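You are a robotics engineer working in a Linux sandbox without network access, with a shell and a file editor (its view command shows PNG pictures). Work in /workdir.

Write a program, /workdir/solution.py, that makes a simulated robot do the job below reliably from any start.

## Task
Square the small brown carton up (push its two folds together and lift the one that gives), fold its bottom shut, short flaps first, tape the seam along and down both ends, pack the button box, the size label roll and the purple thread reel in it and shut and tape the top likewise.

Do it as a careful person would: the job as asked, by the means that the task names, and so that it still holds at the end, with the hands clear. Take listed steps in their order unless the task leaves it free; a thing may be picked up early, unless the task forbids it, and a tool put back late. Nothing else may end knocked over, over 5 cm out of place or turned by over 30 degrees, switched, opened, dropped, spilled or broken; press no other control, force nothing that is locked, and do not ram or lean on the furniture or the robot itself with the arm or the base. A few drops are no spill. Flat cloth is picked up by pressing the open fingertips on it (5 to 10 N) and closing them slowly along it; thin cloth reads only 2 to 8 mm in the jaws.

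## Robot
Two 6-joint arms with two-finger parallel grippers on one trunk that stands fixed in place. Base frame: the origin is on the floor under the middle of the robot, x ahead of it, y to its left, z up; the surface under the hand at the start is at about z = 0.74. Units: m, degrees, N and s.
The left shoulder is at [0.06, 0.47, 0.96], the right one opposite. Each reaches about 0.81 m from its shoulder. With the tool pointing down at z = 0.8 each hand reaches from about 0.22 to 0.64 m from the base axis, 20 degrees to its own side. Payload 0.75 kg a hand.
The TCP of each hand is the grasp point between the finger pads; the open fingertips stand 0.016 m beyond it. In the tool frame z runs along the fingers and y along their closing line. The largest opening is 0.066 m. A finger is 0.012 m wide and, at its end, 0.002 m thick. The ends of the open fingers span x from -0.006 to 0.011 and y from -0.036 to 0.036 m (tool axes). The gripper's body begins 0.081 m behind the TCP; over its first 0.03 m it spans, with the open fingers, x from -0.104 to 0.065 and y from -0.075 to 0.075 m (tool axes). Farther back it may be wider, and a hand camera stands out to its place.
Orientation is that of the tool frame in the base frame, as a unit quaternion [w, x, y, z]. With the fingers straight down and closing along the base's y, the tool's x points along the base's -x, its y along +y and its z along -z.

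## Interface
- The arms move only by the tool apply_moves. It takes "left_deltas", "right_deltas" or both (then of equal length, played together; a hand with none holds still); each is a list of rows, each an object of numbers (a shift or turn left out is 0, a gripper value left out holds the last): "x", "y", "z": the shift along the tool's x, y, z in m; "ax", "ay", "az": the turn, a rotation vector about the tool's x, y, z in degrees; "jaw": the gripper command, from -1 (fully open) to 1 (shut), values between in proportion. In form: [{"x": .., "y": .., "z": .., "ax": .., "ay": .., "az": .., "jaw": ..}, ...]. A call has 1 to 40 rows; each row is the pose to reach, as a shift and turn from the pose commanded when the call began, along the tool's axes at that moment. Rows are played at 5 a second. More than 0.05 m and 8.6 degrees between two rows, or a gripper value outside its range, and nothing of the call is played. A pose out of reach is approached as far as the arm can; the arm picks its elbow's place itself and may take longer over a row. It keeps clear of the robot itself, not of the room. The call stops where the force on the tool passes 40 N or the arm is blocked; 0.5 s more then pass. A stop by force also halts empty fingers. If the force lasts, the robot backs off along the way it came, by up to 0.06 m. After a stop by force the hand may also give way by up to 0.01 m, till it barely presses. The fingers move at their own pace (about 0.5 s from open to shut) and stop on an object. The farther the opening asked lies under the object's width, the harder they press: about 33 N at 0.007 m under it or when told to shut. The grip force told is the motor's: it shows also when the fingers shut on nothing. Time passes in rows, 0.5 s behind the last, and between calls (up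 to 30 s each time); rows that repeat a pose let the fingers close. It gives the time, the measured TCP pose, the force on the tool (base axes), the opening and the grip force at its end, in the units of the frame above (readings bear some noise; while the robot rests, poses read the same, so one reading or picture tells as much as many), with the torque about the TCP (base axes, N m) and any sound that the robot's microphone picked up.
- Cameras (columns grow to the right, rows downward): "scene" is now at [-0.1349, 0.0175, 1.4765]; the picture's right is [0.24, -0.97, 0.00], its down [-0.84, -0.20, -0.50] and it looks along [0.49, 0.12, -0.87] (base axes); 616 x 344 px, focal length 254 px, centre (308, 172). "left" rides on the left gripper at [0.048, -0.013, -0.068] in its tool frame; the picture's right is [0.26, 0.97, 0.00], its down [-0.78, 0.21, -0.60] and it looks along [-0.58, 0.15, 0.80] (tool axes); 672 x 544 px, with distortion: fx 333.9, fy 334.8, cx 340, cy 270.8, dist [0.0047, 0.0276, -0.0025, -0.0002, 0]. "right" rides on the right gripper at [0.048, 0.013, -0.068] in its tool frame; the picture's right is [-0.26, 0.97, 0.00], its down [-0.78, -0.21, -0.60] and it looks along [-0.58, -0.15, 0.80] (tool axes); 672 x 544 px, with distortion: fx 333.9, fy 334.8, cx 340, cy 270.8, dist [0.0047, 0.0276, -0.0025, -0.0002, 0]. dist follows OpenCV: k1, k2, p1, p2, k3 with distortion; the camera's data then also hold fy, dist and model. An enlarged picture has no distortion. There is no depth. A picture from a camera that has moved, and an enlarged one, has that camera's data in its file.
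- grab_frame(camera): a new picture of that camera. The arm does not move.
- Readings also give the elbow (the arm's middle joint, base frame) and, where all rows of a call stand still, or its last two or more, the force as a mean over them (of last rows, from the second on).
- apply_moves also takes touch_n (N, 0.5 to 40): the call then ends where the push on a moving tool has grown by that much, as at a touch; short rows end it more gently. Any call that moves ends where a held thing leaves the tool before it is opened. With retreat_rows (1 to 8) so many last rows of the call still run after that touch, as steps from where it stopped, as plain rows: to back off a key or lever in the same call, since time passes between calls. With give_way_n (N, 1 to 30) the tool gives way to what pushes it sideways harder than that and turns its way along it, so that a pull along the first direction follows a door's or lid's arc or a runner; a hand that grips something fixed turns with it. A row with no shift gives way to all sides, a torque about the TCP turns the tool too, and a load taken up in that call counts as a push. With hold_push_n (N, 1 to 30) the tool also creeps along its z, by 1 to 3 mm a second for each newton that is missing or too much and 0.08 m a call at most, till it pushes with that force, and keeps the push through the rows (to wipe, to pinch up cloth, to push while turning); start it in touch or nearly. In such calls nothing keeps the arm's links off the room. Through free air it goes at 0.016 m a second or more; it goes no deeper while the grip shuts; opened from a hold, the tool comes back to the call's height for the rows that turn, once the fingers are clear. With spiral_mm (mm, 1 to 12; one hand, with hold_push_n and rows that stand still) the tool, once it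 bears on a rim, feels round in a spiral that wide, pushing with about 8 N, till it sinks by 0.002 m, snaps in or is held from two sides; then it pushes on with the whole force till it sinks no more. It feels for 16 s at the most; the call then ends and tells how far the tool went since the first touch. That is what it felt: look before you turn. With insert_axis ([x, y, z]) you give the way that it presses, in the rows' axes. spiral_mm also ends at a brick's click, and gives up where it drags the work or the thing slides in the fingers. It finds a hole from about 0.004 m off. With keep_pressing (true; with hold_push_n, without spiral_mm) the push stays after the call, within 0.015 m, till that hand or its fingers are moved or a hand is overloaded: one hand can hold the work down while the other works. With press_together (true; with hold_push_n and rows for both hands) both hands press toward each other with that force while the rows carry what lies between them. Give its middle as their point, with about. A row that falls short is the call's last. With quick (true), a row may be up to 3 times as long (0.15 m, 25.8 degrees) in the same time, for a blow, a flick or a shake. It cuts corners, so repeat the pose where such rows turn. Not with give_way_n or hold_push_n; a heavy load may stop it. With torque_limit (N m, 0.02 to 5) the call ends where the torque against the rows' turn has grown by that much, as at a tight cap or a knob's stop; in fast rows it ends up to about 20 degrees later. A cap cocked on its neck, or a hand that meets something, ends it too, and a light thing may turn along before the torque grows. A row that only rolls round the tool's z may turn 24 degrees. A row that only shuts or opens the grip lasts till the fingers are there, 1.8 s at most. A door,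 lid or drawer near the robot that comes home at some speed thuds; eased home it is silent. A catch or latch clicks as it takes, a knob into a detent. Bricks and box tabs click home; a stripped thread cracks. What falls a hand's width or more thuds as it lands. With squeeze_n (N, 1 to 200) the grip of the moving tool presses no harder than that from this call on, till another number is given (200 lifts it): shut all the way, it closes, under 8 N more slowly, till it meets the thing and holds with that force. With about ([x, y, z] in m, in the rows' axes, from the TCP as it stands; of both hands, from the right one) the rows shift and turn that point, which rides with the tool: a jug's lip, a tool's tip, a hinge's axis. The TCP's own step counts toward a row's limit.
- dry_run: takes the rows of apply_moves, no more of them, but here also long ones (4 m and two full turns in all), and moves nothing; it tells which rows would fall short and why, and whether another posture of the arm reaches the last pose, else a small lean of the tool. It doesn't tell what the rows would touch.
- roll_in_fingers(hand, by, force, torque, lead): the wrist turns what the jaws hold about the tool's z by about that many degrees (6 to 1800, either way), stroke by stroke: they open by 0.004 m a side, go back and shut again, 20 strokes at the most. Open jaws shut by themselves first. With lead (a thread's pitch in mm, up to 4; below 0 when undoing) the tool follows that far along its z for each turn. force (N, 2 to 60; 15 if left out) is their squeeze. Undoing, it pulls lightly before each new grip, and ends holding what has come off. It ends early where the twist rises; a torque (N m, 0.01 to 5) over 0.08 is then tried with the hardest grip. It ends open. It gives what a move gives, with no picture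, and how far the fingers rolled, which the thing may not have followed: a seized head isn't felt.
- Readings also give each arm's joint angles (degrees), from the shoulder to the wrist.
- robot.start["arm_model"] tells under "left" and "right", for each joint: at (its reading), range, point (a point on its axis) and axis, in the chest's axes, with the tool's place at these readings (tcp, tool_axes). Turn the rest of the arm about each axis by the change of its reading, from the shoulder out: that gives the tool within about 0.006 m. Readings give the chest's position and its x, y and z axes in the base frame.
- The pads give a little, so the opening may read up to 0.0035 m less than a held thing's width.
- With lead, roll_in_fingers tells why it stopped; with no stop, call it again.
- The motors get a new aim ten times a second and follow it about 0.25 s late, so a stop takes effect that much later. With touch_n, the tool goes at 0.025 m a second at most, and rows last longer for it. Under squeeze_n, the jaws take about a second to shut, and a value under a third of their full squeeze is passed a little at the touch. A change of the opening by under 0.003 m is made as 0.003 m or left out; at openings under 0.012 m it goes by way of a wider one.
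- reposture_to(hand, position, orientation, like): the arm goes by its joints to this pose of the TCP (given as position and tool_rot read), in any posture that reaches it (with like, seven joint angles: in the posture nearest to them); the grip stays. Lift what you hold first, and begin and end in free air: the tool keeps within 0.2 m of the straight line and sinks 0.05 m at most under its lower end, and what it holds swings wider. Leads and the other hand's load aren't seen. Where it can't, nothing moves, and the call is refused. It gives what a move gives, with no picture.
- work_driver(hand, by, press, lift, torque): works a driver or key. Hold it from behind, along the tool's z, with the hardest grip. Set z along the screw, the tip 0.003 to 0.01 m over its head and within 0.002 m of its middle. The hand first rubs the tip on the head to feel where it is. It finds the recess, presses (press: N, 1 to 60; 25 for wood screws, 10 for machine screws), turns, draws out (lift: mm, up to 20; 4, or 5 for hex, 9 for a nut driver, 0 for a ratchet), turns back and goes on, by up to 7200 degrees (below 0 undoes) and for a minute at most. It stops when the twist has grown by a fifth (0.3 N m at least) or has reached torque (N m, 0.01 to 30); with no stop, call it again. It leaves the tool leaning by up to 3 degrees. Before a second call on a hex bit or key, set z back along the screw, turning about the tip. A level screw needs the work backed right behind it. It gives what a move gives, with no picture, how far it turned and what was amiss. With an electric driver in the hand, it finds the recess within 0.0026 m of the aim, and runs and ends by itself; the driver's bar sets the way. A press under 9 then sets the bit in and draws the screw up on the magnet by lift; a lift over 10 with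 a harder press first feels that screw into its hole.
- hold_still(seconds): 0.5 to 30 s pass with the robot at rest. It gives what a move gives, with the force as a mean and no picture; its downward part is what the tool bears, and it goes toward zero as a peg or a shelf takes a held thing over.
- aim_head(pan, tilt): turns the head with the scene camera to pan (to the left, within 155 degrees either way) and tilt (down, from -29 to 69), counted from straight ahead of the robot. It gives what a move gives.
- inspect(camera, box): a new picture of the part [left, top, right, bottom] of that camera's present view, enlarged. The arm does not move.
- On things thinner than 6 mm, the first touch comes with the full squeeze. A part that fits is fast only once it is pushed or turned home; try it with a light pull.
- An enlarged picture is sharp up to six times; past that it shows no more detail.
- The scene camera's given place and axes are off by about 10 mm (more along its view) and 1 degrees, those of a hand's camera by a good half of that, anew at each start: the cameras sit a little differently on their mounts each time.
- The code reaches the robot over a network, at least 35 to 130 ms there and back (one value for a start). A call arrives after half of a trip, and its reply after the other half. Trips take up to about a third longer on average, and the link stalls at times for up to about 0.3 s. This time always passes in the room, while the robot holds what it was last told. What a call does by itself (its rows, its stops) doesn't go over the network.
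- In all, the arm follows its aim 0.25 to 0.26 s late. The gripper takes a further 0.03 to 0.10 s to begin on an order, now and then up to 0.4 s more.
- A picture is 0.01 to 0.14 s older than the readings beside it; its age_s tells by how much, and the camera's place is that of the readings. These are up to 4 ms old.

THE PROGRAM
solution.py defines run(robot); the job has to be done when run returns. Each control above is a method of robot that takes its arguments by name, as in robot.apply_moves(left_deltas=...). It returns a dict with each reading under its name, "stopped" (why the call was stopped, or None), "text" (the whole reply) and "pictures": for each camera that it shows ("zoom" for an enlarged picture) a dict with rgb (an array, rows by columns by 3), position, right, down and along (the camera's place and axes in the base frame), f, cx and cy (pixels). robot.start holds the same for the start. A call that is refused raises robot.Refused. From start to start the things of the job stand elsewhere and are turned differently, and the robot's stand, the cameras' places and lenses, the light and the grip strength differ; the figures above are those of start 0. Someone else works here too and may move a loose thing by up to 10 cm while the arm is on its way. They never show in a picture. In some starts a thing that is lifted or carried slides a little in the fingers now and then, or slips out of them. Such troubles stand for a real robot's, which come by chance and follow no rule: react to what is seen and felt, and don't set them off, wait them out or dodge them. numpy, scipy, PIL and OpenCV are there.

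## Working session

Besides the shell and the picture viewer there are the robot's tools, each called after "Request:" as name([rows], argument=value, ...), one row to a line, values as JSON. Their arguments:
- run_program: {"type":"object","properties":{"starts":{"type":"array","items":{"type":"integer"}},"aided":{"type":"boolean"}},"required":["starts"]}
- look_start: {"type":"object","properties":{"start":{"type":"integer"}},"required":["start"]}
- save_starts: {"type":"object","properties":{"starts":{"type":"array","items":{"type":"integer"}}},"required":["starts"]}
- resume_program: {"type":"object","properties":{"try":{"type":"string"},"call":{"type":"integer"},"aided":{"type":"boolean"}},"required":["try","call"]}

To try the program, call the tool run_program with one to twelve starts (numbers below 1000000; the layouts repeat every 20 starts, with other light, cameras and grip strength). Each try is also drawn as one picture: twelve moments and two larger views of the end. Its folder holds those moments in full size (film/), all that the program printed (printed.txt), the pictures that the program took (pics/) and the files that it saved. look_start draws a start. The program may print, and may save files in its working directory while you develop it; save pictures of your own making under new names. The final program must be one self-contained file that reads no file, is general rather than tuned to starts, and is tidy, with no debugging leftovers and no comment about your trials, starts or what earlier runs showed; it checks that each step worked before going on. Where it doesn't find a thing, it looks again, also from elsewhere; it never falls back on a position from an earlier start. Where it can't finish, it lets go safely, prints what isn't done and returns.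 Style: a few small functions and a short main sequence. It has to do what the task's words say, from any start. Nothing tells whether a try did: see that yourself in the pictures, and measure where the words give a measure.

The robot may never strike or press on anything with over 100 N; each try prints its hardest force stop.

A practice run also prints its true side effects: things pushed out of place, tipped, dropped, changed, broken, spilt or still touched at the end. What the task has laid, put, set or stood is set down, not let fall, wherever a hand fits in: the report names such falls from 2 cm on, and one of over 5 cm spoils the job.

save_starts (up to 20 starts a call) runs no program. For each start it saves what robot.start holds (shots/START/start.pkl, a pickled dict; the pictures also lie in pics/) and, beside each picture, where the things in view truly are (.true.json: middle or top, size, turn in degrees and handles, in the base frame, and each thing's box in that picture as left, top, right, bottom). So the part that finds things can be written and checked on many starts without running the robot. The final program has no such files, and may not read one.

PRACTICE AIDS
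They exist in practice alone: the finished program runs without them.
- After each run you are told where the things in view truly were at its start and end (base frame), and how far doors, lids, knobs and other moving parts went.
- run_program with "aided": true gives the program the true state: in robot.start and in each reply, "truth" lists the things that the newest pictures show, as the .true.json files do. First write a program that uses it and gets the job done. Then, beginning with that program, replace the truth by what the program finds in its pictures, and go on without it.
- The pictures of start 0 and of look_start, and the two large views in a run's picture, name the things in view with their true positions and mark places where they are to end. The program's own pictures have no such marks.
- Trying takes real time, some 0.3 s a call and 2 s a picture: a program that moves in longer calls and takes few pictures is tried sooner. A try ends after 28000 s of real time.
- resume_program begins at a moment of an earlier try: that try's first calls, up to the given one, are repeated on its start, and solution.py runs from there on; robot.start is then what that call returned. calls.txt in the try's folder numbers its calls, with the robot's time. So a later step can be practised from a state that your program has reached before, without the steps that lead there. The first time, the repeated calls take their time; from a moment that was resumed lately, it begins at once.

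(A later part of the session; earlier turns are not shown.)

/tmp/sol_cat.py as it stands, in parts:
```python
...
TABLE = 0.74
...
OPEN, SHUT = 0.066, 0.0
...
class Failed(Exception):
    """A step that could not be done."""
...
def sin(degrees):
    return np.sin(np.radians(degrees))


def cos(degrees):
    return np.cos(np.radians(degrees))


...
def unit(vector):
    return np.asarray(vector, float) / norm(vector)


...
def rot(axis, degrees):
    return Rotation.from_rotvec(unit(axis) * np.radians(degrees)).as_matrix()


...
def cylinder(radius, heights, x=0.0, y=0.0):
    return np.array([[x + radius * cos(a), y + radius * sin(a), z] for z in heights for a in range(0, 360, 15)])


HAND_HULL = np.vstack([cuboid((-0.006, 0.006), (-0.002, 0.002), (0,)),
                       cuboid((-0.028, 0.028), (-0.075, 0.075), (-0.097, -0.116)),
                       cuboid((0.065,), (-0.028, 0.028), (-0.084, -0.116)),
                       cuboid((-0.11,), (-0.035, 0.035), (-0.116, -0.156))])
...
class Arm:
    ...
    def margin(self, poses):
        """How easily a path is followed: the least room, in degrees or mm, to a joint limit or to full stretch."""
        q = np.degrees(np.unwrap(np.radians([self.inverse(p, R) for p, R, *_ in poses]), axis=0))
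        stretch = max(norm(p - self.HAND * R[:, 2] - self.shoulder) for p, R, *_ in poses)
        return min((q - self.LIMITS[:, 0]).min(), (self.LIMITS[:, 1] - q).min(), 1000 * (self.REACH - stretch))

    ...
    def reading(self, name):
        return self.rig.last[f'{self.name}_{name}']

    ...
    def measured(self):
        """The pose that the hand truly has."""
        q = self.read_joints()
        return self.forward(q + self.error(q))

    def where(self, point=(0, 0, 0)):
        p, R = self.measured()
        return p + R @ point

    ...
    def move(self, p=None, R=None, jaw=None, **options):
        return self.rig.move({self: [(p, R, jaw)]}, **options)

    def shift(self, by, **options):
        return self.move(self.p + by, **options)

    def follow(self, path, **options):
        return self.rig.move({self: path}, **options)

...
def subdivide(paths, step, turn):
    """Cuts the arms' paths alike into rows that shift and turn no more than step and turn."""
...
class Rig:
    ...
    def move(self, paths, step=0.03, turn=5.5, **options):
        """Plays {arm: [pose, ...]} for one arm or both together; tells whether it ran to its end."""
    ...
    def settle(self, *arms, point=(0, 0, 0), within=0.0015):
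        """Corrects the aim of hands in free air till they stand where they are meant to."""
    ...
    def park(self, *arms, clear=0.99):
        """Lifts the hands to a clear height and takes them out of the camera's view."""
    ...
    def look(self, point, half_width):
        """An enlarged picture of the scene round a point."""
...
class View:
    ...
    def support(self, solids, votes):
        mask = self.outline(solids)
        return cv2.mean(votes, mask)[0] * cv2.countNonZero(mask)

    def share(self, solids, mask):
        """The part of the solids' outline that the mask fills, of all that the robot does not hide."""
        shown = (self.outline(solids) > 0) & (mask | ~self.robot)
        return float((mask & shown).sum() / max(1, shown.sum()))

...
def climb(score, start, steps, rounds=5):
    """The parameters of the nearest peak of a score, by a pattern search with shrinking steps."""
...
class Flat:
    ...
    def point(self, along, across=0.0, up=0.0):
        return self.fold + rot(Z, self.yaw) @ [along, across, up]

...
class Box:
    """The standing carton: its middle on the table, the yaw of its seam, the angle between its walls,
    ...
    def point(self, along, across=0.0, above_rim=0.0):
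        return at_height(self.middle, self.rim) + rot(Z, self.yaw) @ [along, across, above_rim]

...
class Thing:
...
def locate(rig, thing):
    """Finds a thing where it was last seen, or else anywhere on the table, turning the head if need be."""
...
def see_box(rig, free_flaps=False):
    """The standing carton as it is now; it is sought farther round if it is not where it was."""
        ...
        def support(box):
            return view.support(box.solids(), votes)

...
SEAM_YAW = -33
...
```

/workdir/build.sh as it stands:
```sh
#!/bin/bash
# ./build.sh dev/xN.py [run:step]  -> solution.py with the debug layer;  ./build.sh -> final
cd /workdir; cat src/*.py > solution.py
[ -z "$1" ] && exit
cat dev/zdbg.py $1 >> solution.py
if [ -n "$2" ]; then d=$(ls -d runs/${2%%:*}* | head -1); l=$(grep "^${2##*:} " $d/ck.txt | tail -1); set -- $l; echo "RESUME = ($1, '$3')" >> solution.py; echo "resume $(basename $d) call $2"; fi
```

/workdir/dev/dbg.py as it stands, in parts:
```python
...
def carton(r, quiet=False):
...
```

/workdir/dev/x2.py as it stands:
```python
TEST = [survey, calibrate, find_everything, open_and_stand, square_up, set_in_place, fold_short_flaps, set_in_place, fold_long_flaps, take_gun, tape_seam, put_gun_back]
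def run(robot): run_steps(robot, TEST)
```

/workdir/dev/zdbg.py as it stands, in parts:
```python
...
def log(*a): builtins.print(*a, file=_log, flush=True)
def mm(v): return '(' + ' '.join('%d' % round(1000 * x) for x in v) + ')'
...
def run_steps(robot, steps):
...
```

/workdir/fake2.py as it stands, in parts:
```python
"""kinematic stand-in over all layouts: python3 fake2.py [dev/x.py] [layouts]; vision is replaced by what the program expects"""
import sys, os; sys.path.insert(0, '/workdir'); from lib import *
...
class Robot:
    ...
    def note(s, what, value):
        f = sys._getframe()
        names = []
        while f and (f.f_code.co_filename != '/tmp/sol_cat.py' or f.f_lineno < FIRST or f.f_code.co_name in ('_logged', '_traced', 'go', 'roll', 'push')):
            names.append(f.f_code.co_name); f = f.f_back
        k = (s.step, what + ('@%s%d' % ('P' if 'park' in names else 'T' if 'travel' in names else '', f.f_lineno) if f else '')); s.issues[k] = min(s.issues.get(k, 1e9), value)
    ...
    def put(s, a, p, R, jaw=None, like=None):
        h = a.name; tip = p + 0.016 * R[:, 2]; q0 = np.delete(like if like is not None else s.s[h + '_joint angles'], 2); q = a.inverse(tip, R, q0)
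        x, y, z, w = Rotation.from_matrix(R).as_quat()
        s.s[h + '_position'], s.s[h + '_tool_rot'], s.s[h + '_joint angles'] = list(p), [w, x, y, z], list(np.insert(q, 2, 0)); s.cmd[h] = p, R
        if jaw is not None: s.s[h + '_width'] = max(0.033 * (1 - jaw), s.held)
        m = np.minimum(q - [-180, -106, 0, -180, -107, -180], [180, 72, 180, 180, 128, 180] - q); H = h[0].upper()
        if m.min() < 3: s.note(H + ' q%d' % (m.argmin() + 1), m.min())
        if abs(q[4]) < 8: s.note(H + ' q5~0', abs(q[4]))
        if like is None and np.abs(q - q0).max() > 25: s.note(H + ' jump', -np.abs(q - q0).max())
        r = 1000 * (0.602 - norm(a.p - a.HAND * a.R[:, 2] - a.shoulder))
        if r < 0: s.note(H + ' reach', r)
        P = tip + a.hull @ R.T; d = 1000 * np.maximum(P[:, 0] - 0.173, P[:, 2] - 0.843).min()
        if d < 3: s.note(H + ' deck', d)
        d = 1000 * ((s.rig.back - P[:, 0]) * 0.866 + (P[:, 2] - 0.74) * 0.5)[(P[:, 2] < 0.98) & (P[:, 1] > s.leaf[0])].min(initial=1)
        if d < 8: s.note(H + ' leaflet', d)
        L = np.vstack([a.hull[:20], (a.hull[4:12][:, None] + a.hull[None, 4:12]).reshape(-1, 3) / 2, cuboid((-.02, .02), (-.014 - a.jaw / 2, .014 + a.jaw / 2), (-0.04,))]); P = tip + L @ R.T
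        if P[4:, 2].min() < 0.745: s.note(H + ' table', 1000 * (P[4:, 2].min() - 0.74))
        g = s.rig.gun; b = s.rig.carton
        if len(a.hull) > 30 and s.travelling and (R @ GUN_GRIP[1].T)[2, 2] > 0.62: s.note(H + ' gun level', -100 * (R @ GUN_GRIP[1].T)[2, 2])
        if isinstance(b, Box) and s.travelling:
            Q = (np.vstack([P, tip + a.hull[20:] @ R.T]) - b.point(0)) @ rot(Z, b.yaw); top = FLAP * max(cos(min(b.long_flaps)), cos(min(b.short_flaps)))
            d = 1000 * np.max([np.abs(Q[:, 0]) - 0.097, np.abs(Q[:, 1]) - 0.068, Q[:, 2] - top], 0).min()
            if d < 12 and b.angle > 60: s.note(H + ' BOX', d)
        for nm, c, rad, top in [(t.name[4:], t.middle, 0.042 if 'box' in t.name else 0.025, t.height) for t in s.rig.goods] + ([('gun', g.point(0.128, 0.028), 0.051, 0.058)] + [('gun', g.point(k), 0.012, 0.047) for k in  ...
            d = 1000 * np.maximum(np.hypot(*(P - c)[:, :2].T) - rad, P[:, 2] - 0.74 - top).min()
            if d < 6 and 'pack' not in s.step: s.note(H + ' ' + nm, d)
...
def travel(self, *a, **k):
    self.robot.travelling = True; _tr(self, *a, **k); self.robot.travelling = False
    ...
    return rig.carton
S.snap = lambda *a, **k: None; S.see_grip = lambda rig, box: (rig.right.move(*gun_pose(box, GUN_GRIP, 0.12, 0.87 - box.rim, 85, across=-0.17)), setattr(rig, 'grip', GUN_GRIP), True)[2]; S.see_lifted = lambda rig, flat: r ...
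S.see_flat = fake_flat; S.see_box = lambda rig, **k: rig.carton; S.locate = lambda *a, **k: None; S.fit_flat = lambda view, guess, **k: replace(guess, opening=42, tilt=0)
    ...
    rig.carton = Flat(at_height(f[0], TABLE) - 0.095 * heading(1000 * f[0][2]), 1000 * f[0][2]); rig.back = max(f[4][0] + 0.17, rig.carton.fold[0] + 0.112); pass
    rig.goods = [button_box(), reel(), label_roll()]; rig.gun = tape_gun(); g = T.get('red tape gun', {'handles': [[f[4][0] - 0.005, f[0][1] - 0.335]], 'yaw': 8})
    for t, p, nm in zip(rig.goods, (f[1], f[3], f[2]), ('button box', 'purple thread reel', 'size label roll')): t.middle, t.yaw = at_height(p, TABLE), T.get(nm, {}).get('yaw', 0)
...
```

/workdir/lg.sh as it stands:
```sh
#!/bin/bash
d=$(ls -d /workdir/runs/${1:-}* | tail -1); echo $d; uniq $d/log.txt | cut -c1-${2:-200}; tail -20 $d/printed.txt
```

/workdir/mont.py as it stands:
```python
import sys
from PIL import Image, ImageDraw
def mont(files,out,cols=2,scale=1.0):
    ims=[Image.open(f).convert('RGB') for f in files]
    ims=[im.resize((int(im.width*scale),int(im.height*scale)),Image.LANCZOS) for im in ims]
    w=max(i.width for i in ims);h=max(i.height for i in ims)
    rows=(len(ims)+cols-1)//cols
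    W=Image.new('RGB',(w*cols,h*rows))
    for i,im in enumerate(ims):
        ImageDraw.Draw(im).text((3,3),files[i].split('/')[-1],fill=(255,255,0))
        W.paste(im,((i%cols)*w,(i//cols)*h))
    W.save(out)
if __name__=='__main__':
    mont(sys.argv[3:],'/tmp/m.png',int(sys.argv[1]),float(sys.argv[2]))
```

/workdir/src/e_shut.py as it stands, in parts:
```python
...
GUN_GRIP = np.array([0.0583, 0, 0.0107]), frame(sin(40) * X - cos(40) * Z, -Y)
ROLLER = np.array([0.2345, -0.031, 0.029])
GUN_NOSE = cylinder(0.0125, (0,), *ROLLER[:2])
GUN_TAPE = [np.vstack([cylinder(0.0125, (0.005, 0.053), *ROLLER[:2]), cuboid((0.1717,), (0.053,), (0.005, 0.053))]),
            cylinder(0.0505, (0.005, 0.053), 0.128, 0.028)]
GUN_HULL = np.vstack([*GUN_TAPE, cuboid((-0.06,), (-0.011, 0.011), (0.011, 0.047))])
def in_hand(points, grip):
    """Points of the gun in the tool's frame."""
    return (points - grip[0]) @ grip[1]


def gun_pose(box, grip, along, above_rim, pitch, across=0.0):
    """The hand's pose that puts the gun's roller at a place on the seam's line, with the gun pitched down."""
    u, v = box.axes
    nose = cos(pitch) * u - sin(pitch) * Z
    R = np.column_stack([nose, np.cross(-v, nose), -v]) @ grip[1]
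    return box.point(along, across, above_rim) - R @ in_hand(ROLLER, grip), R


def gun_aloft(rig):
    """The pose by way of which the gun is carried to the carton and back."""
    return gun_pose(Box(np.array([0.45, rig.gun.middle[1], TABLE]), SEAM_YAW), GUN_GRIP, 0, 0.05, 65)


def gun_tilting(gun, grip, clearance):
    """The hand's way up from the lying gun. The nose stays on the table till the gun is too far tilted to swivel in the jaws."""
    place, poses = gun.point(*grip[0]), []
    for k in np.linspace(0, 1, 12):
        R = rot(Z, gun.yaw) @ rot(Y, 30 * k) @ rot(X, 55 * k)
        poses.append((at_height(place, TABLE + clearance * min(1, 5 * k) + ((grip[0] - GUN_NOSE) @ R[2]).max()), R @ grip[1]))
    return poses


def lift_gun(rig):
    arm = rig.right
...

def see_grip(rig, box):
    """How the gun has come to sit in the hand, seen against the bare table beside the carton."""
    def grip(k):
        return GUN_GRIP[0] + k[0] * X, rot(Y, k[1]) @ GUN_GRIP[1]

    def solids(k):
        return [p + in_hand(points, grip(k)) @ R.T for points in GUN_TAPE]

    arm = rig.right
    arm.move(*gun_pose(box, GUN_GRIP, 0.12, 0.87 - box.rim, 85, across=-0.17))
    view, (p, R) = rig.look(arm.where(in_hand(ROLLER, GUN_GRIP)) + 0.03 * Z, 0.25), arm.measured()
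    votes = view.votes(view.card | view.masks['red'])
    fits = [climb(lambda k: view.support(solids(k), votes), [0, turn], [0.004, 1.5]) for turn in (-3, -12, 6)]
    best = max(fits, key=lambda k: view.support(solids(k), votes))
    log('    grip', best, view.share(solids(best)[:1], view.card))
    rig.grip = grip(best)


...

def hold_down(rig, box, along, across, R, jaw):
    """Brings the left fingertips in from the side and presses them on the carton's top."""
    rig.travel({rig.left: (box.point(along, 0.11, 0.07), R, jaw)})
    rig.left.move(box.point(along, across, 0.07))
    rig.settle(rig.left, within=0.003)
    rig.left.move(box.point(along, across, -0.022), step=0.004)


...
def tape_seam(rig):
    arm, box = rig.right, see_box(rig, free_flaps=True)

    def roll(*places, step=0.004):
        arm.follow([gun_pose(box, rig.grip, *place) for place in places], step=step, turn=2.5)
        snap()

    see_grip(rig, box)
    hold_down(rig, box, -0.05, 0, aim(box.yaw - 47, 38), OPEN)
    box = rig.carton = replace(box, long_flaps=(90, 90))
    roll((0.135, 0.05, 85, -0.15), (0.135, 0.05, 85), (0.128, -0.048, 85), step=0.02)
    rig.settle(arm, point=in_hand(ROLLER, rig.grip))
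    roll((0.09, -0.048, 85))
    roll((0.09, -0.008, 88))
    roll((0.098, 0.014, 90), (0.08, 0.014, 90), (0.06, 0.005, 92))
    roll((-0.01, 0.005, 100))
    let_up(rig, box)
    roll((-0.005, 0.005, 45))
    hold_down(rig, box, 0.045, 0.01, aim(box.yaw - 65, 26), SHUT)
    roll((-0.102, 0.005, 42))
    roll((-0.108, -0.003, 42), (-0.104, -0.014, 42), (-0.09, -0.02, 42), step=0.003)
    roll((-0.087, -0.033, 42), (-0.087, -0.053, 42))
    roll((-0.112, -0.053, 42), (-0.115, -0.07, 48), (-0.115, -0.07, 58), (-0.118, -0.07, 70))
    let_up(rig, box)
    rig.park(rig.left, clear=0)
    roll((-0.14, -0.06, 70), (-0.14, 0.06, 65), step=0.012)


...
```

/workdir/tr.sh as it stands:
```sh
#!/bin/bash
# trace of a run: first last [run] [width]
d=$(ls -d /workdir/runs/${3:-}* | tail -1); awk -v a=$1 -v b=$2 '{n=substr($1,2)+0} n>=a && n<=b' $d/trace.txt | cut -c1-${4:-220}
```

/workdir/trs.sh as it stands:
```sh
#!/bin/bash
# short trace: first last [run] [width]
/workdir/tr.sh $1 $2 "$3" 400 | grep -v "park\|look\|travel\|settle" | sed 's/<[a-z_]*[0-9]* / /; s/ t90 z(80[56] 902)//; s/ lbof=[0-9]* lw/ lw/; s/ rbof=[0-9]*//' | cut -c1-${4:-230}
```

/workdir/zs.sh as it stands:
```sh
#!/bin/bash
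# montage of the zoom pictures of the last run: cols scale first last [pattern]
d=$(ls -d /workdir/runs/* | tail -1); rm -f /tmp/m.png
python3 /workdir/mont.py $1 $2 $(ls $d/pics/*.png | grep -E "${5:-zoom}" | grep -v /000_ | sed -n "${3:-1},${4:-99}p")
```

Request:
resume_program(try="061_start6", call=229, aided=true)

```text
start 6: the program ran to its end; ended at 859 s after 92 calls; force stops 1, the hardest at 40 N; side effects: none; picture: runs/064_start6/film.png
truly, at the start (base frame, m): small brown carton middle [0.477, -0.115, 0.742], turned -90.0 degrees; button box middle [0.369, 0.05, 0.756], turned -152.0 degrees; small brown carton inside top [0.435, -0.115, 0.808], turned -90.0 degrees; size label roll middle [0.498, 0.131, 0.755], turned 73.0 degrees; purple thread reel middle [0.507, 0.04, 0.769], turned -40.0 degrees; small brown carton left bottom flap middle [0.4, -0.085, 0.748], turned to 0.0 degrees (shut 90.0, open 0.0); small brown carton front bottom flap middle [0.396, -0.115, 0.742], turned to 0.0 degrees (shut 90.0, open 0.0); small brown carton back bottom flap middle [0.396, -0.245, 0.75], turned to 0.0 degrees (shut 90.0, open 0.0); green thumb knob middle [0.449, 0.21, 0.757], turned -90.0 degrees; small brown carton left wall middle [0.477, -0.085, 0.748], turned to 2.0 degrees (shut 90.0, open 0.0); blue thumb knob middle [0.501, 0.21, 0.757], turned -90.0 degrees; tension spring middle [0.449, 0.26, 0.757], turned -90.0 degrees; small brown carton back wall middle [0.477, -0.245, 0.75], turned to 178.0 degrees (shut 90.0, open 0.0); tension spring middle [0.501, 0.26, 0.757], turned -90.0 degrees; yellow thumb knob middle [0.553, 0.21, 0.757], turned -90.0 degrees; spring peg board middle [0.527, 0.235, 0.747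], turned -90.0 degrees
truly, at the end (base frame, m): small brown carton middle [0.371, -0.186, 0.854], turned -32.0 degrees; button box middle [0.369, 0.05, 0.756], turned -152.0 degrees; small brown carton inside top [0.406, -0.129, 0.896], turned -32.0 degrees; size label roll middle [0.498, 0.131, 0.755], turned 73.0 degrees; purple thread reel middle [0.507, 0.04, 0.769], turned -40.0 degrees; tension spring middle [0.449, 0.26, 0.757], turned -90.0 degrees; eyelet bar middle [0.462, 0.44, 0.75], turned -88.0 degrees; green thumb knob middle [0.449, 0.21, 0.757], turned -90.0 degrees; small brown carton front bottom flap middle [0.383, -0.166, 0.925], turned to 46.3 degrees (shut 90.0, open 0.0); blue thumb knob middle [0.501, 0.21, 0.757], turned -90.0 degrees; spring peg board middle [0.527, 0.235, 0.747], turned -90.0 degrees
truly, parts that move: small brown carton left bottom flap turns from 90 (shut) to 0 (open) degrees: 0 at the start, 0 to 88.7 on the way, 88.7 at the end; small brown carton front bottom flap turns from 90 (shut) to 0 (open) degrees: 0 at the start, 0 to 46.3 on the way, 46.3 at the end; small brown carton back bottom flap turns from 90 (shut) to 0 (open) degrees: 0 at the start, 0 to 53.1 on the way, 53.1 at the end; small brown carton left wall turns from 90 (shut) to 0 (open) degrees: 2 at the start, 2 to 2 on the way, 2 at the end; small brown carton back wall turns from 90 (shut) to 0 (open) degrees: 178 at the start, 178 to 178 on the way, 178 at the end; small brown carton right bottom flap turns from 90 (shut) to 0 (open) degrees: 88.4 at the start, 88.4 to 88.4 on the way, 88.4 at the end; small brown carton right top flap turns from 90 (shut) to 0 (open) degrees: -1.1 at the start, -1.1 to -1.1 on the way, -1.1 at the end; small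 brown carton front top flap turns from 90 (shut) to 0 (open) degrees: 1 at the start, 1 to 1 on the way, 1 at the end
```

```bash
cd /workdir && ./lg.sh | grep -v "  true\|tape gun" | cut -c1-110 | head -60; ./zs.sh 2 1 2 8
```

```text
/workdir/runs/064_start6
== 9 margin_test #229 t=603
open t620 turn -0.7 shift (-2 0 0) force 0.1 w 0.066 Fz -6.7 T [0.02, -0.11, 0.08]
sq21 da0.000 grip t624 turn -0.5 shift (-4 0 -2) force 20.4 w 0.0218 Fz -0.6 T [0.13, -0.12, -0.01]
   lifted t625 turn 7.9 shift (-2 1 1) force 20.4 w 0.0218 Fz -11.9 T [-0.09, 0.07, 0.1]
        [0.738, 0.851]
   lifted t627 turn 11.9 shift (-1 1 2) force 20.0 w 0.0218 Fz -9.2 T [-0.29, 0.27, -0.05]
        [0.766, 0.898]
   lifted t629 turn 12.2 shift (-2 2 2) force 20.4 w 0.0218 Fz -9.4 T [-0.2, 0.15, -0.01]
        [0.805, 0.939]
   held t638 turn 12.1 shift (-2 1 2) force 20.2 w 0.0218 Fz -9.9 T [-0.24, 0.16, -0.03]
   down t646 turn -0.5 shift (-5 0 -2) force 20.6 w 0.0218 Fz 7.4 T [-0.04, 0.3, 0.01]
open t682 turn -1.0 shift (-11 0 1) force 0.0 w 0.0658 Fz -4.9 T [0.03, 0.07, -0.01]
sq21 da0.008 grip t686 turn -0.9 shift (-10 1 0) force 19.9 w 0.0218 Fz 1.1 T [0.02, -0.08, 0.09]
   lifted t688 turn 8.6 shift (-7 1 3) force 19.9 w 0.0218 Fz -12.7 T [-0.03, 0.03, 0.07]
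        [0.738, 0.854]
   lifted t689 turn 11.4 shift (-7 1 5) force 19.9 w 0.0218 Fz -9.4 T [-0.19, 0.17, -0.03]
        [0.771, 0.899]
   lifted t691 turn 11.7 shift (-6 1 4) force 19.6 w 0.0218 Fz -8.9 T [-0.23, 0.15, -0.02]
        [0.809, 0.939]
   held t700 turn 11.9 shift (-7 1 4) force 20.1 w 0.0218 Fz -8.8 T [-0.22, 0.15, -0.01]
   down t708 turn -0.7 shift (-10 0 0) force 19.6 w 0.0218 Fz 8.1 T [-0.22, 0.24, -0.13]
open t746 turn -1.0 shift (-11 0 0) force 0.2 w 0.066 Fz -5.8 T [0.02, -0.12, 0.12]
sq16 da0.008 grip t750 turn -0.9 shift (-10 0 -2) force 16.7 w 0.0218 Fz -0.7 T [0.01, -0.23, 0.16]
   lifted t752 turn 8.7 shift (-9 0 2) force 16.8 w 0.0218 Fz -11.1 T [-0.04, 0.0, 0.04]
        [0.739, 0.854]
   lifted t754 turn 12.5 shift (-8 1 3) force 16.5 w 0.0218 Fz -8.5 T [-0.13, 0.23, 0.08]
        [0.767, 0.901]
   lifted t755 turn 12.6 shift (-9 1 3) force 16.8 w 0.0218 Fz -8.8 T [-0.19, 0.11, -0.03]
        [0.806, 0.942]
   held t765 turn 13.0 shift (-8 1 3) force 16.7 w 0.0218 Fz -9.9 T [-0.24, 0.09, -0.06]
   down t772 turn -0.7 shift (-10 0 -2) force 16.6 w 0.0218 Fz 7.9 T [-0.08, 0.28, -0.01]
  #303 STOP stopped in row 1 (right hand): the force on the tool passed its limit at 40 N (the readings are fr
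open t810 turn 6.7 shift (-15 -3 -30) force 0.9 w 0.066 Fz 1.0 T [0.21, -0.17, 0.12]
sq21 da0.014 grip t813 turn 6.4 shift (-11 2 -31) force 6.8 w 0.0 Fz -4.1 T [0.0, -0.14, 0.05]
   lifted t815 turn 6.6 shift (-16 3 -72) force 6.0 w 0.0 Fz -6.7 T [0.03, -0.13, 0.07]
        [0.74, 0.798]
   lifted t816 turn 6.8 shift (-21 2 -112) force 6.1 w 0.0 Fz -5.6 T [0.02, -0.09, 0.15]
        [0.74, 0.798]
   lifted t818 turn 6.9 shift (-27 1 -151) force 6.3 w 0.0 Fz -3.5 T [-0.11, -0.07, -0.03]
        [0.74, 0.798]
   held t828 turn 7.0 shift (-28 2 -155) force 6.7 w 0.0 Fz -4.1 T [-0.13, -0.02, -0.07]
   down t837 turn 11.6 shift (-12 6 -28) force 6.7 w 0.0 Fz 26.0 T [0.06, 0.11, -0.04]
== end #320 t=858
```

```bash
cd /workdir && python3 - <<'E'
s=open('src/e_shut.py').read()
a=s.index('def gun_tilting('); b=s.index('def hold_down(')
new='''def gun_lying(rig):
    """The hand's pose on the lying gun, rolled a little where the wrist would be at its limit."""
    poses = [(rig.gun.point(*GUN_GRIP[0]), rot(Z, rig.gun.yaw) @ rot(X, roll) @ GUN_GRIP[1]) for roll in (0, 4, -4)]
    return max(poses, key=lambda pose: min(0, rig.right.margin([pose])))


def holds_gun(rig):
    return 0.016 < rig.right.reading('width') < 0.028


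def see_grip(rig):
    """How the gun has come to sit in the hand, seen against the bare table beside the carton; None if it has slipped too far."""
    def grip(k):
        return GUN_GRIP[0] + k[0] * X, rot(Y, k[1]) @ GUN_GRIP[1]

    def solids(k):
        return [p + in_hand(points, grip(k)) @ R.T for points in GUN_TAPE]

    arm = rig.right
    arm.move(*gun_pose(rig.carton, GUN_GRIP, 0.12, 0.87 - rig.carton.rim, 85, across=-0.17))
    view, (p, R) = rig.look(arm.where(in_hand(ROLLER, GUN_GRIP)) + 0.03 * Z, 0.25), arm.measured()
    votes = view.votes(view.card | view.masks['red'])
    fits = [climb(lambda k: view.support(solids(k), votes), [0, turn], [0.004, 1.5]) for turn in (-3, -12, 6)]
    slid, turned = best = max(fits, key=lambda k: view.support(solids(k), votes))
    log('    grip', best, view.share(solids(best)[:1], view.card))
    return grip(best) if abs(slid) < 0.02 and -18 < turned < 6 else None


def take_gun(rig):
    arm = rig.right
    for _ in range(4):
        locate(rig, rig.gun)
        p, R = gun_lying(rig)
        rig.travel({arm: (p + 0.08 * Z, R, OPEN)})
        arm.move(p + 0.045 * Z, step=0.012)
        rig.settle(arm)
        if arm.move(p, step=0.005):
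            arm.grip(SHUT, slowly=True)
        arm.move(p + 0.12 * Z, step=0.012)
        if not holds_gun(rig):
            rig.park(arm)
            continue
        arm.hull = np.vstack([HAND_HULL, in_hand(GUN_HULL, GUN_GRIP)])
        rig.travel({arm: gun_aloft(rig)})
        rig.grip = see_grip(rig)
        if rig.grip and holds_gun(rig):
            return
        put_gun_back(rig)
    raise Failed('the tape gun could not be picked up')


def put_gun_back(rig):
    arm, (p, R) = rig.right, gun_lying(rig)
    if holds_gun(rig):
        arm.move(*gun_aloft(rig))
        rig.travel({arm: (p + 0.12 * Z, R)})
        arm.move(p + 0.06 * Z, step=0.015)
        rig.settle(arm)
        arm.move(p + 0.002 * Z, step=0.004)
    arm.grip(OPEN, slowly=True)
    arm.hull = HAND_HULL
    arm.shift(0.08 * Z, step=0.015)
    rig.park(arm, clear=0)


'''
s=s[:a]+new+s[b:]
s=s.replace("GUN_NOSE = cylinder(0.0125, (0,), *ROLLER[:2])\n","").replace("    see_grip(rig, box)\n","")
s=s.replace("    arm, box = rig.right, see_box(rig, free_flaps=True)\n\n    def roll","    arm, box = rig.right, see_box(rig, free_flaps=True)\n\n    def roll")
open('src/e_shut.py','w').write(s)
s=open('fake2.py').read()
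s=s.replace("S.see_grip = lambda rig, box: (rig.right.move(*gun_pose(box, GUN_GRIP, 0.12, 0.87 - box.rim, 85, across=-0.17)), setattr(rig, 'grip', GUN_GRIP), True)[2]","S.see_grip = lambda rig: (rig.right.move(*gun_pose(rig.carton, GUN_GRIP, 0.12, 0.87 - rig.carton.rim, 85, across=-0.17)), (GUN_GRIP[0], rot(Y, -float(os.environ.get('TURN', 12))) @ GUN_GRIP[1]))[1]")
s=s.replace("        if len(a.hull) > 30 and s.travelling and (R @ GUN_GRIP[1].T)[2, 2] > 0.62: s.note(H + ' gun level', -100 * (R @ GUN_GRIP[1].T)[2, 2])\n","")
s=s.replace("g = T.get('red tape gun', {'handles': [[f[4][0] - 0.005, f[0][1] - 0.335]], 'yaw': 8})","g = T.get('red tape gun', {'handles': [[f[4][0] - 0.005, f[0][1] - 0.335]], 'yaw': (n * 7) % 25 - 8})")
open('fake2.py','w').write(s)
E
python3 fake2.py dev/x2.py 2>&1 | grep -v "^3open" | cut -c1-200; TURN=0 python3 fake2.py dev/x2.py 2>&1 | grep "^10" | cut -c1-200
```

```text
t=571
park                 L reach          -4 lay 13 @L reach | lays 13 lines L reach
9take_gun            R q5~0            4 lay 1 @1130 | lays 1,5,6,8,10,15,16,17 lines 1126,1130,T1125,T1135
9take_gun            R jump          -42 lay 1 @1130 | lays 1,5,6,8,10,16,17 lines 1130
9take_gun            R BOX             2 lay 3 @T1135 | lays 3,6,10,16,17 lines T1135
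10tape_seam          L reach          -4 lay 6 @1160 | lays 6 lines 1160,1161,1166
10tape_seam          L q2              1 lay 6 @1162 | lays 6 lines 1162,1166
11put_gun_back       R q5~0            4 lay 1 @T1147 | lays 1,5,6,8,10,15,16,17 lines 1148,1153,P1154,T1147
11put_gun_back       R jump          -49 lay 1 @1148 | lays 1,2,5,6,8,10,15,16,17 lines 1148
10tape_seam          L reach          -4 lay 6 @1160 | lays 6 lines 1160,1161,1166
10tape_seam          L q2              1 lay 6 @1162 | lays 6 lines 1162,1166
```

```bash
cd /workdir && python3 - <<'E'
s=open('src/e_shut.py').read()
a=s.index('def gun_aloft('); b=s.index('def holds_gun(')
s=s[:a]+'''def gun_aloft(rig):
    """The pose by way of which the gun is carried to the carton and back."""
    y = min(rig.gun.middle[1], rig.carton.middle[1] - 0.38)
    return gun_pose(Box(np.array([0.45, y, TABLE]), SEAM_YAW), GUN_GRIP, 0, 0.05, 65)


def gun_lying(rig):
    """The hand's way from above down to the lying gun, rolled a little where the wrist would be at its limit."""
    p = rig.gun.point(*GUN_GRIP[0])
    ways = [[(p + up * Z, rot(Z, rig.gun.yaw) @ rot(X, roll) @ rot(Y, -raised) @ GUN_GRIP[1]) for up, raised in ((0.075, 10), (0.045, 4), (0, 0))]
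            for roll in (0, 4, -4)]
    return max(ways, key=lambda way: min(0, rig.right.margin(way)))


'''+s[b:]
s=s.replace('''        p, R = gun_lying(rig)
        rig.travel({arm: (p + 0.08 * Z, R, OPEN)})
        arm.move(p + 0.045 * Z, step=0.012)
        rig.settle(arm)
        if arm.move(p, step=0.005):
            arm.grip(SHUT, slowly=True)
        arm.move(p + 0.12 * Z, step=0.012)
''','''        above, near, lying = gun_lying(rig)
        rig.travel({arm: (*above, OPEN)})
        arm.move(*near, step=0.012)
        rig.settle(arm)
        if arm.move(*lying, step=0.005):
            arm.grip(SHUT, slowly=True)
        arm.follow([near, above], step=0.01)
''')
s=s.replace('''    arm, (p, R) = rig.right, gun_lying(rig)
    if holds_gun(rig):
        arm.move(*gun_aloft(rig))
        rig.travel({arm: (p + 0.12 * Z, R)})
        arm.move(p + 0.06 * Z, step=0.015)
        rig.settle(arm)
        arm.move(p + 0.002 * Z, step=0.004)
    arm.grip(OPEN, slowly=True)
    arm.hull = HAND_HULL
    arm.shift(0.08 * Z, step=0.015)
    rig.park(arm, clear=0)
''','''    arm, (above, near, lying) = rig.right, gun_lying(rig)
    arm.move(*gun_aloft(rig))
    rig.travel({arm: above})
    rig.settle(arm)
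    arm.follow([near, lying], step=0.005)
    arm.grip(OPEN, slowly=True)
    arm.hull = HAND_HULL
    arm.follow([near, above], step=0.015)
    rig.park(arm, clear=0)
''')
open('src/e_shut.py','w').write(s)
E
python3 fake2.py dev/x2.py 2>&1 | grep -v "^3open" | cut -c1-200
cat > dev/x5.py <<'E'
def weak_take_gun(rig):
    rig.right.move(squeeze_n=21); take_gun(rig)
TEST = [None] * 9 + [weak_take_gun, tape_seam, put_gun_back]
def run(robot): run_steps(robot, TEST)
E
./build.sh dev/x5.py 061:9
```

```text
t=573
park                 L reach          -4 lay 13 @L reach | lays 13 lines L reach
10tape_seam          L reach          -4 lay 6 @1161 | lays 6 lines 1161,1162,1167
10tape_seam          L q2              1 lay 6 @1163 | lays 6 lines 1163,1167
resume 061_start6 call 229
```

Request:
resume_program(try="061_start6", call=229, aided=true)

```text
start 6: the program ran to its end; ended at 694 s after 38 calls; force stops 0; side effects: none; picture: runs/065_start6/film.png
truly, at the start (base frame, m): small brown carton middle [0.477, -0.115, 0.742], turned -90.0 degrees; button box middle [0.369, 0.05, 0.756], turned -152.0 degrees; small brown carton inside top [0.435, -0.115, 0.808], turned -90.0 degrees; size label roll middle [0.498, 0.131, 0.755], turned 73.0 degrees; purple thread reel middle [0.507, 0.04, 0.769], turned -40.0 degrees; small brown carton left bottom flap middle [0.4, -0.085, 0.748], turned to 0.0 degrees (shut 90.0, open 0.0); small brown carton front bottom flap middle [0.396, -0.115, 0.742], turned to 0.0 degrees (shut 90.0, open 0.0); small brown carton back bottom flap middle [0.396, -0.245, 0.75], turned to 0.0 degrees (shut 90.0, open 0.0); green thumb knob middle [0.449, 0.21, 0.757], turned -90.0 degrees; small brown carton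 left wall middle [0.477, -0.085, 0.748], turned to 2.0 degrees (shut 90.0, open 0.0); blue thumb knob middle [0.501, 0.21, 0.757], turned -90.0 degrees; tension spring middle [0.449, 0.26, 0.757], turned -90.0 degrees; small brown carton back wall middle [0.477, -0.245, 0.75], turned to 178.0 degrees (shut 90.0, open 0.0); tension spring middle [0.501, 0.26, 0.757], turned -90.0 degrees; yellow thumb knob middle [0.553, 0.21, 0.757], turned -90.0 degrees; spring peg board middle [0.527, 0.235, 0.747], turned -90.0 degrees
truly, at the end (base frame, m): small brown carton middle [0.386, -0.168, 0.854], turned -21.0 degrees; button box middle [0.369, 0.05, 0.756], turned -152.0 degrees; small brown carton inside top [0.41, -0.105, 0.896], turned -21.0 degrees; size label roll middle [0.498, 0.131, 0.755], turned 73.0 degrees; purple thread reel middle [0.507, 0.04, 0.769], turned -40.0 degrees; tension spring middle [0.449, 0.26, 0.757], turned -90.0 degrees; eyelet bar middle [0.462, 0.44, 0.75], turned -88.0 degrees; green thumb knob middle [0.449, 0.21, 0.757], turned -90.0 degrees; tension spring middle [0.501, 0.26, 0.757], turned -90.0 degrees; blue thumb knob middle [0.501, 0.21, 0.757], turned -90.0 degrees; spring peg board middle [0.527, 0.235, 0.747], turned -90.0 degrees; tension spring middle [0.553, 0.26, 0.757], turned -90.0 degrees; small brown carton front bottom flap middle [0.395, -0.145, 0.925], turned to 46.3 degrees (shut 90.0, open 0.0)
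truly, parts that move: small brown carton left bottom flap turns from 90 (shut) to 0 (open) degrees: 0 at the start, 0 to 88.7 on the way, 88.6 at the end; small brown carton front bottom flap turns from 90 (shut) to 0 (open) degrees: 0 at the start, 0 to 46.3 on the way, 46.3 at the end; small brown carton back bottom flap turns from 90 (shut) to 0 (open) degrees: 0 at the start, 0 to 53.1 on the way, 53 at the end; small brown carton left wall turns from 90 (shut) to 0 (open) degrees: 2 at the start, 2 to 87 on the way, 87 at the end; small brown carton back wall turns from 90 (shut) to 0 (open) degrees: 178 at the start, 178 to 178 on the way, 178 at the end; small brown carton right bottom flap turns from 90 (shut) to 0 (open) degrees: 88.4 at the start, 88.4 to 88.9 on the way, 88.9 at the end; small brown carton right top flap turns from 90 (shut) to 0 (open) degrees: -1.1 at the start, -1.1 to -1.1 on the way, -1.1 at the end; small brown carton front top flap turns from 90 (shut) to 0 (open) degrees: 1 at the start, 0.6 to 1 on the way, 0.6 at the end
```

```bash
cd /workdir && ./lg.sh | grep -v "  true" | cut -c1-150; ./trs.sh 236 300 "" 200; ./zs.sh 3 0.8 2 14
```

```text
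/workdir/runs/065_start6
== 9 weak_take_gun #229 t=603
    the tape gun (441 -488) 10 err (3 1)
  #243 heard thud
  #243 STOP stopped in row 6 (right hand): the held thing left the tool; the commanded pose is now the measured one
    grip [ -0.118 -26.25 ] 0.5994924615614271
Traceback (most recent call last):
  File "solution.py", line 1288, in run_steps
    step(rig); tr()
    ~~~~^^^^^
  File "solution.py", line 1345, in weak_take_gun
    rig.right.move(squeeze_n=21); take_gun(rig)
                                  ~~~~~~~~^^^^^
  File "solution.py", line 1122, in take_gun
    locate(rig, rig.gun)
    ~~~~~~^^^^^^^^^^^^^^
  File "solution.py", line 1296, in g
    r = f(*a, **k); after(r, *a, **k); return r
  File "solution.py", line 744, in locate
    raise Failed(f'{thing.name} was not found')
<run_path>.Failed: the tape gun was not found

#237 t622 take_gun1127 |R (498 -478 750) e(-1 0 -1) F(-6 0 4) w66
#238 t626 grip234 |R (499 -478 750) e(0 0 -1) F(-4 2 2) w22
#239 t628 take_gun1129 |R (494 -479 818) e(-4 0 -8) F(8 0 -12) w22
#243 t646 see_grip1110 |R (441 -330 1043) e(-1 0 -6) F(0 0 -1) w0 || (386 -168 854) y-21 babof=53 fbof=46 lw=87 HEARD thud STOP stopped in row 6 (right hand): the held thing left the tool; the command
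#245 t648 put_gun_b1144 |R (418 -469 1128) e(-3 0 3) F(2 1 -4) w0
#249 t666 put_gun_b1147 |R (501 -476 754) e(3 2 3) F(-5 0 4) w0
#250 t670 grip234 |R (503 -476 754) e(4 3 3) F(-3 -1 2) w66
#251 t672 put_gun_b1150 |R (500 -476 828) e(2 2 3) F(7 -1 -5) w66
#258 t689 turn_head335<overview341
#259 t689 turn_head336<overview341
#261 t690 turn_head335<overview341
#262 t690 turn_head336<overview341
#264 t692 turn_head335<overview341
#265 t692 turn_head336<overview341
#267 t694 wait278
```

View /tmp/m.png

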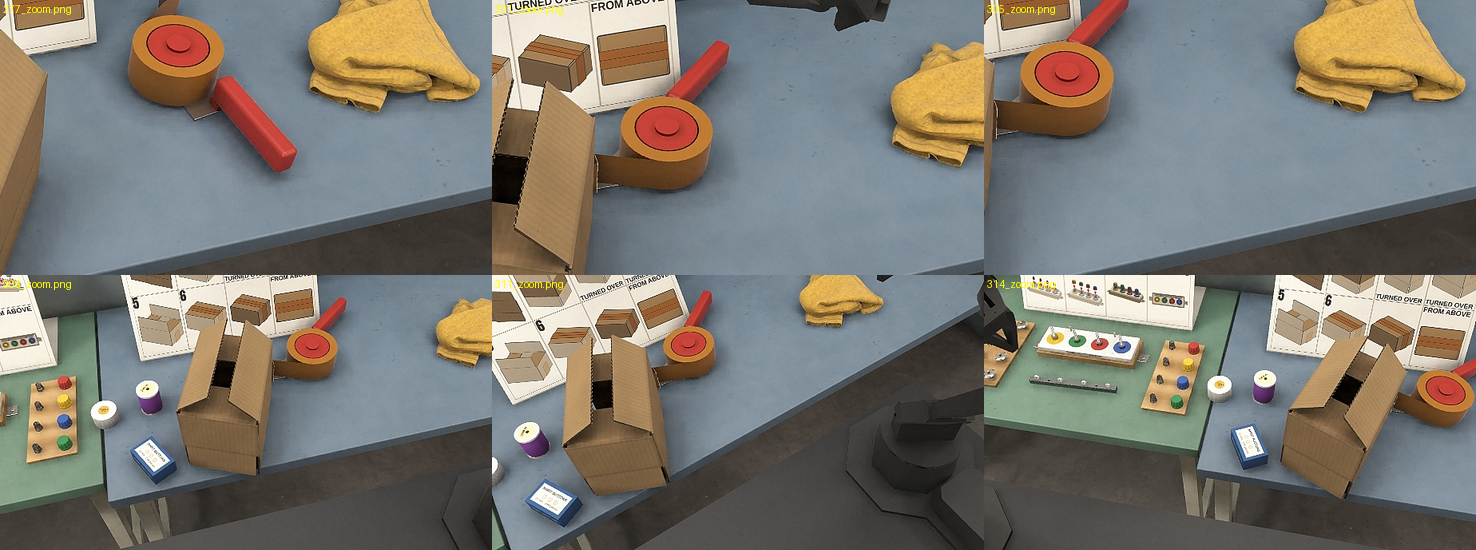

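```bash
cd /workdir && cat t/gun.py; python3 t/gun.py 065 237 243; python3 t/gun.py 062 236 262 | cut -c1-160; ./tr.sh 239 243 065 250; cat runs/065_start6/printed.txt | tail -5; grep -n "" runs/065_start6/calls.txt | sed -n 238,245p | cut -c1-250
```

```text
"""true roller vs estimated: python3 t/gun.py RUN first last"""
import sys; sys.path.insert(0,'/workdir'); from lib import *
S=module(); globals().update({k:v for k,v in vars(S).items() if not k.startswith('__')})
d=sorted(glob.glob('/workdir/runs/%s*'%sys.argv[1]))[-1]; L=reads(d)
class Rb: pass
for n,(r,T,name,ce,cg,lo,ro) in L.items():
    if not int(sys.argv[2])<=n<=int(sys.argv[3]) or 'right_position' not in r: continue
    g=[t for t in (r.get('truth') or []) if t['name']=='red tape gun']
    if not g: continue
    g=g[0]; rb=Rb(); rb.start=dict(r,pictures={'scene':None}); rig=Rig(rb); a=rig.right; a.offsets=ro; a.adopt(); ROLLER=in_hand(S.ROLLER,GUN_GRIP)
    c=np.array(T['c']['centre']); b=np.array(T['c back wall']['centre']); m=(c+b)/2; m[2]=T['c']['foot_top_z'][1]; yaw=wrap(T['c']['yaw']+33,180)-33
    loc=lambda P: np.round(1000*(P-m)@rot(Z,yaw)).astype(int)
    Gm=a.R@GUN_GRIP[1].T; h=np.array(g['handles'][0]); e=unit(np.array(g['centre'])-h); w=unit(Gm[:,2]-e*(e@Gm[:,2])); f=np.cross(w,e)
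    A=cos(10.9)*e-sin(10.9)*f; Q=h+0.2345*A-0.031*np.cross(w,A); H=a.p+a.R@(GUN_GRIP[1].T@(np.array([0,0,.029])-GUN_GRIP[0]))
    Gt=np.column_stack([A,np.cross(w,A),w])
    print(n,'est',loc(a.where(ROLLER)),'true',loc(Q),'diff(gun axes)',np.round(1000*(Q-a.where(ROLLER))@Gm),'handle',np.round(1000*(h-H)@Gm),'turn',turn_between(Gm,Gt).round(1),'pitch %.0f'%np.degrees(np.arctan2(-A[2],A@heading(yaw))),'q',np.round(a.q))
237 est [ 412 -153 -135] true [ 411 -156 -133] diff(gun axes) [-3. -2.  2.] handle [-3. -0. -0.] turn [ 0.1 -0.6 -0.5] pitch 0 q [ -6.  28. 130. 148.  20.  18.]
238 est [ 412 -151 -136] true [ 410 -154 -133] diff(gun axes) [-4. -1.  3.] handle [-4.  0. -0.] turn [ 0.1 -0.7 -0.4] pitch 0 q [ -6.  28. 130. 147.  19.  19.]
239 est [ 406 -157  -43] true [ 408 -159  -73] diff(gun axes) [ -4.  -2. -30.] handle [ 1.  0. 13.] turn [-2.1 10.9 -0.4] pitch 4 q [ -7.  17. 136. 146.  23.  20.]
240 est [196 -46 104] true [232 -38 105] diff(gun axes) [ -6.  -9. -35.] handle [-1. -7. 11.] turn [-2.2 11.5 -0.2] pitch 125 q [-15.   0. 127. 103.  42. -35.]
241 est [ 188 -232   23] true [ 195 -195   42] diff(gun axes) [-12.  -2. -41.] handle [-6. -1. 10.] turn [-2.5 12.9  0.2] pitch 80 q [-23. -17. 117.  62.  62. -90.]
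242 est [ 229 -304   38] true [ 226 -266   48] diff(gun axes) [-11.   1. -38.] handle [-6. -0. 10.] turn [-2.4 12.2  0.6] pitch 66 q [ -25.  -21.  115.   51.   67. -106.]
243 est [  77 -202  -37] true [103 -99 -58] diff(gun axes) [  20.    5. -106.] handle [346. 190. -76.] turn [   5.8    6.5 -104.9] pitch -169 q [  1. -12. 118.  51.  52. -84.]
241 est [ 117 -176  -42] true [109 -90 -16] diff(gun axes) [-29.  -4. -85.] handle [-17.  -2. -12.] turn [-3.6 18.9 -0.1] pitch 87 q [  1. -11. 118.  50.  53. -
243 est [ 118 -175  -42] true [112 -91 -16] diff(gun axes) [-28.  -2. -84.] handle [-17.  -3. -11.] turn [-3.7 18.6  0.6] pitch 86 q [  1. -11. 118.  51.  52. -
244 est [ 118 -175  -42] true [111 -91 -16] diff(gun axes) [-28.  -4. -83.] handle [-17.  -2. -11.] turn [-3.6 18.4  0.1] pitch 86 q [  1. -11. 118.  50.  52. -
245 est [ 118 -175  -42] true [109 -89 -16] diff(gun axes) [-29.  -5. -85.] handle [-17.  -2. -11.] turn [-3.6 18.9 -0.2] pitch 87 q [  1. -11. 118.  50.  52. -
246 est [ 118 -175  -42] true [109 -89 -16] diff(gun axes) [-29.  -5. -85.] handle [-16.  -2. -11.] turn [-3.6 18.9 -0.2] pitch 87 q [  1. -11. 118.  50.  52. -
247 est [ 118 -174  -42] true [110 -91 -15] diff(gun axes) [-29.  -5. -83.] handle [-17.  -3. -12.] turn [-3.5 18.2  0.1] pitch 87 q [  1. -11. 118.  51.  52. -
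248 est [ 123 -102  -36] true [117 -26 -63] diff(gun axes) [-24.  -7. -78.] handle [-13.  -4. -10.] turn [-3.3 17.3 -0.2] pitch 87 q [ 29.  31.  56.   4.  80. -
250 est [126 -97 -21] true [119 -18 -48] diff(gun axes) [-25.  -8. -79.] handle [-14.  -4.  -9.] turn [-3.4 17.9 -0.5] pitch 87 q [ 29.  32.  51.   3.  83. -30.
251 est [126 -93 -18] true [120 -16 -44] diff(gun axes) [-25.  -7. -78.] handle [-14.  -5.  -9.] turn [-3.4 17.5 -0.1] pitch 86 q [ 29.  33.  48.   3.  85. -30.
252 est [126 -92 -16] true [121 -14 -44] diff(gun axes) [-24.  -6. -80.] handle [-13.  -5.  -9.] turn [-3.5 17.9  0.3] pitch 86 q [ 29.  33.  47.   3.  85. -30.
253 est [108 -98 -18] true [111 -22 -45] diff(gun axes) [-23.  -0. -77.] handle [-13.  -7.  -9.] turn [-3.7 17.3  2.2] pitch 83 q [ 31.  29.  55.   1.  81. -27.
255 est [102 -95  24] true [112 -21  -3] diff(gun axes) [-21.   9. -76.] handle [-13.  -9.  -9.] turn [-4.  16.9  5.1] pitch 83 q [ 30.  34.  38.   5.  95. -27.
257 est [ 65 -88  43] true [ 59 -20  18] diff(gun axes) [-18.  -4. -70.] handle [-12.  -6. -14.] turn [-2.9 14.2  0.9] pitch 92 q [ 31.  35.  32.   9. 100. -24.
259 est [  4 -85  42] true [ -7 -19  20] diff(gun axes) [-18.  -6. -68.] handle [-12.  -6. -14.] turn [-2.7 13.7  0.4] pitch 100 q [ 33.  30.  43.  15.  96. -21
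261 est [  0 -86  43] true [ -9 -19  20] diff(gun axes) [-18.  -5. -69.] handle [-12.  -6. -14.] turn [-2.8 13.9  0.6] pitch 100 q [ 33.  30.  43.  16.  97. -20
262 est [  0 -86  43] true [ -9 -19  20] diff(gun axes) [-18.  -5. -69.] handle [-12.  -6. -15.] turn [-2.8 13.9  0.6] pitch 100 q [ 33.  30.  43.  16.  97. -20
#239 t628 take_gun1129<weak_take1345 |R (494 -479 818) e(-4 0 -8) F(8 0 -12) w22
#240 t635 travel319<take_gun1134 |R (529 -452 1009) e(-4 0 -15) F(2 0 -10) w22 ROLLER est(196 -46 104) true(232 -38 105)
#241 t641 travel319<take_gun1134 |R (448 -453 1103) e(-3 0 -11) F(2 1 -10) w22 ROLLER est(188 -232 23) true(195 -195 42)
#242 t643 travel319<take_gun1134 |R (418 -469 1114) e(-3 0 -11) F(2 0 -9) w22 ROLLER est(229 -304 38) true(226 -266 48)
#243 t646 see_grip1110<take_gun1135 |R (441 -330 1043) e(-1 0 -6) F(0 0 -1) w0 || (386 -168 854) y-21 t90 z(806 902) babof=53 fbof=46 lbof=89 lw=87 rbof=89 HEARD thud STOP stopped in row 6 (right hand): the held thing left the tool; the commanded pos
238:238 626.3 s apply_moves
239:239 628.5 s apply_moves
240:240 634.7 s apply_moves
241:241 641.0 s apply_moves
242:242 643.2 s apply_moves
243:243 645.9 s apply_moves
244:244 646.0 s inspect
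245:245 647.9 s apply_moves
```

```bash
cd /workdir && cat > dev/x5.py <<'E'
def gun_line(tag, rig):
    g = _T['red tape gun']; a = rig.right; p, R = a.measured(); Gm = R @ GUN_GRIP[1].T
    h = np.array(g['handles'][0]); e = unit(np.array(g['centre']) - h); w = unit(Gm[:, 2] - e * (e @ Gm[:, 2])); A = cos(10.9) * e - sin(10.9) * np.cross(w, e)
    P = h + 0.048 * A - (p + R @ in_hand(np.array([0.048, 0, 0.029]), GUN_GRIP))
    log(tag, 't%.1f' % rig.last['clock'], 'turn %.1f' % np.degrees(np.arcsin(-A @ Gm[:, 2])), 'shift', mm(P @ Gm), 'force', a.reading('gripper_force'), 'w', a.reading('width'), 'F', a.reading('ft_force'), 'T', a.reading('ft_torque'))
def test(rig):
    arm = rig.right; arm.move(squeeze_n=21)
    locate(rig, rig.gun)
    above, near, lying = gun_lying(rig)
    rig.travel({arm: (*above, OPEN)}); arm.move(*near, step=0.012); rig.settle(arm)
    arm.move(*lying, step=0.005); arm.grip(SHUT, slowly=True); gun_line('grip', rig)
    arm.follow([near, above], step=0.01); gun_line('up', rig)
    arm.hull = np.vstack([HAND_HULL, in_hand(GUN_HULL, GUN_GRIP)])
    rig.travel({arm: gun_aloft(rig)}); gun_line('aloft', rig)
    see = gun_pose(rig.carton, GUN_GRIP, 0.12, 0.87 - rig.carton.rim, 85, across=-0.17)
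    for row in subdivide({arm: [see]}, 0.03, 5.5)[arm]:
        arm.move(*row); gun_line('row', rig)
    rig.look(arm.p, 0.3)
    for k in range(6):
        arm.move(*gun_aloft(rig)); gun_line('aloft', rig)
        arm.move(*see); gun_line('see', rig)
        if not holds_gun(rig): break
TEST = [None] * 9 + [test]
def run(robot): run_steps(robot, TEST)
E
./build.sh dev/x5.py 061:9
```

```text
resume 061_start6 call 229
```

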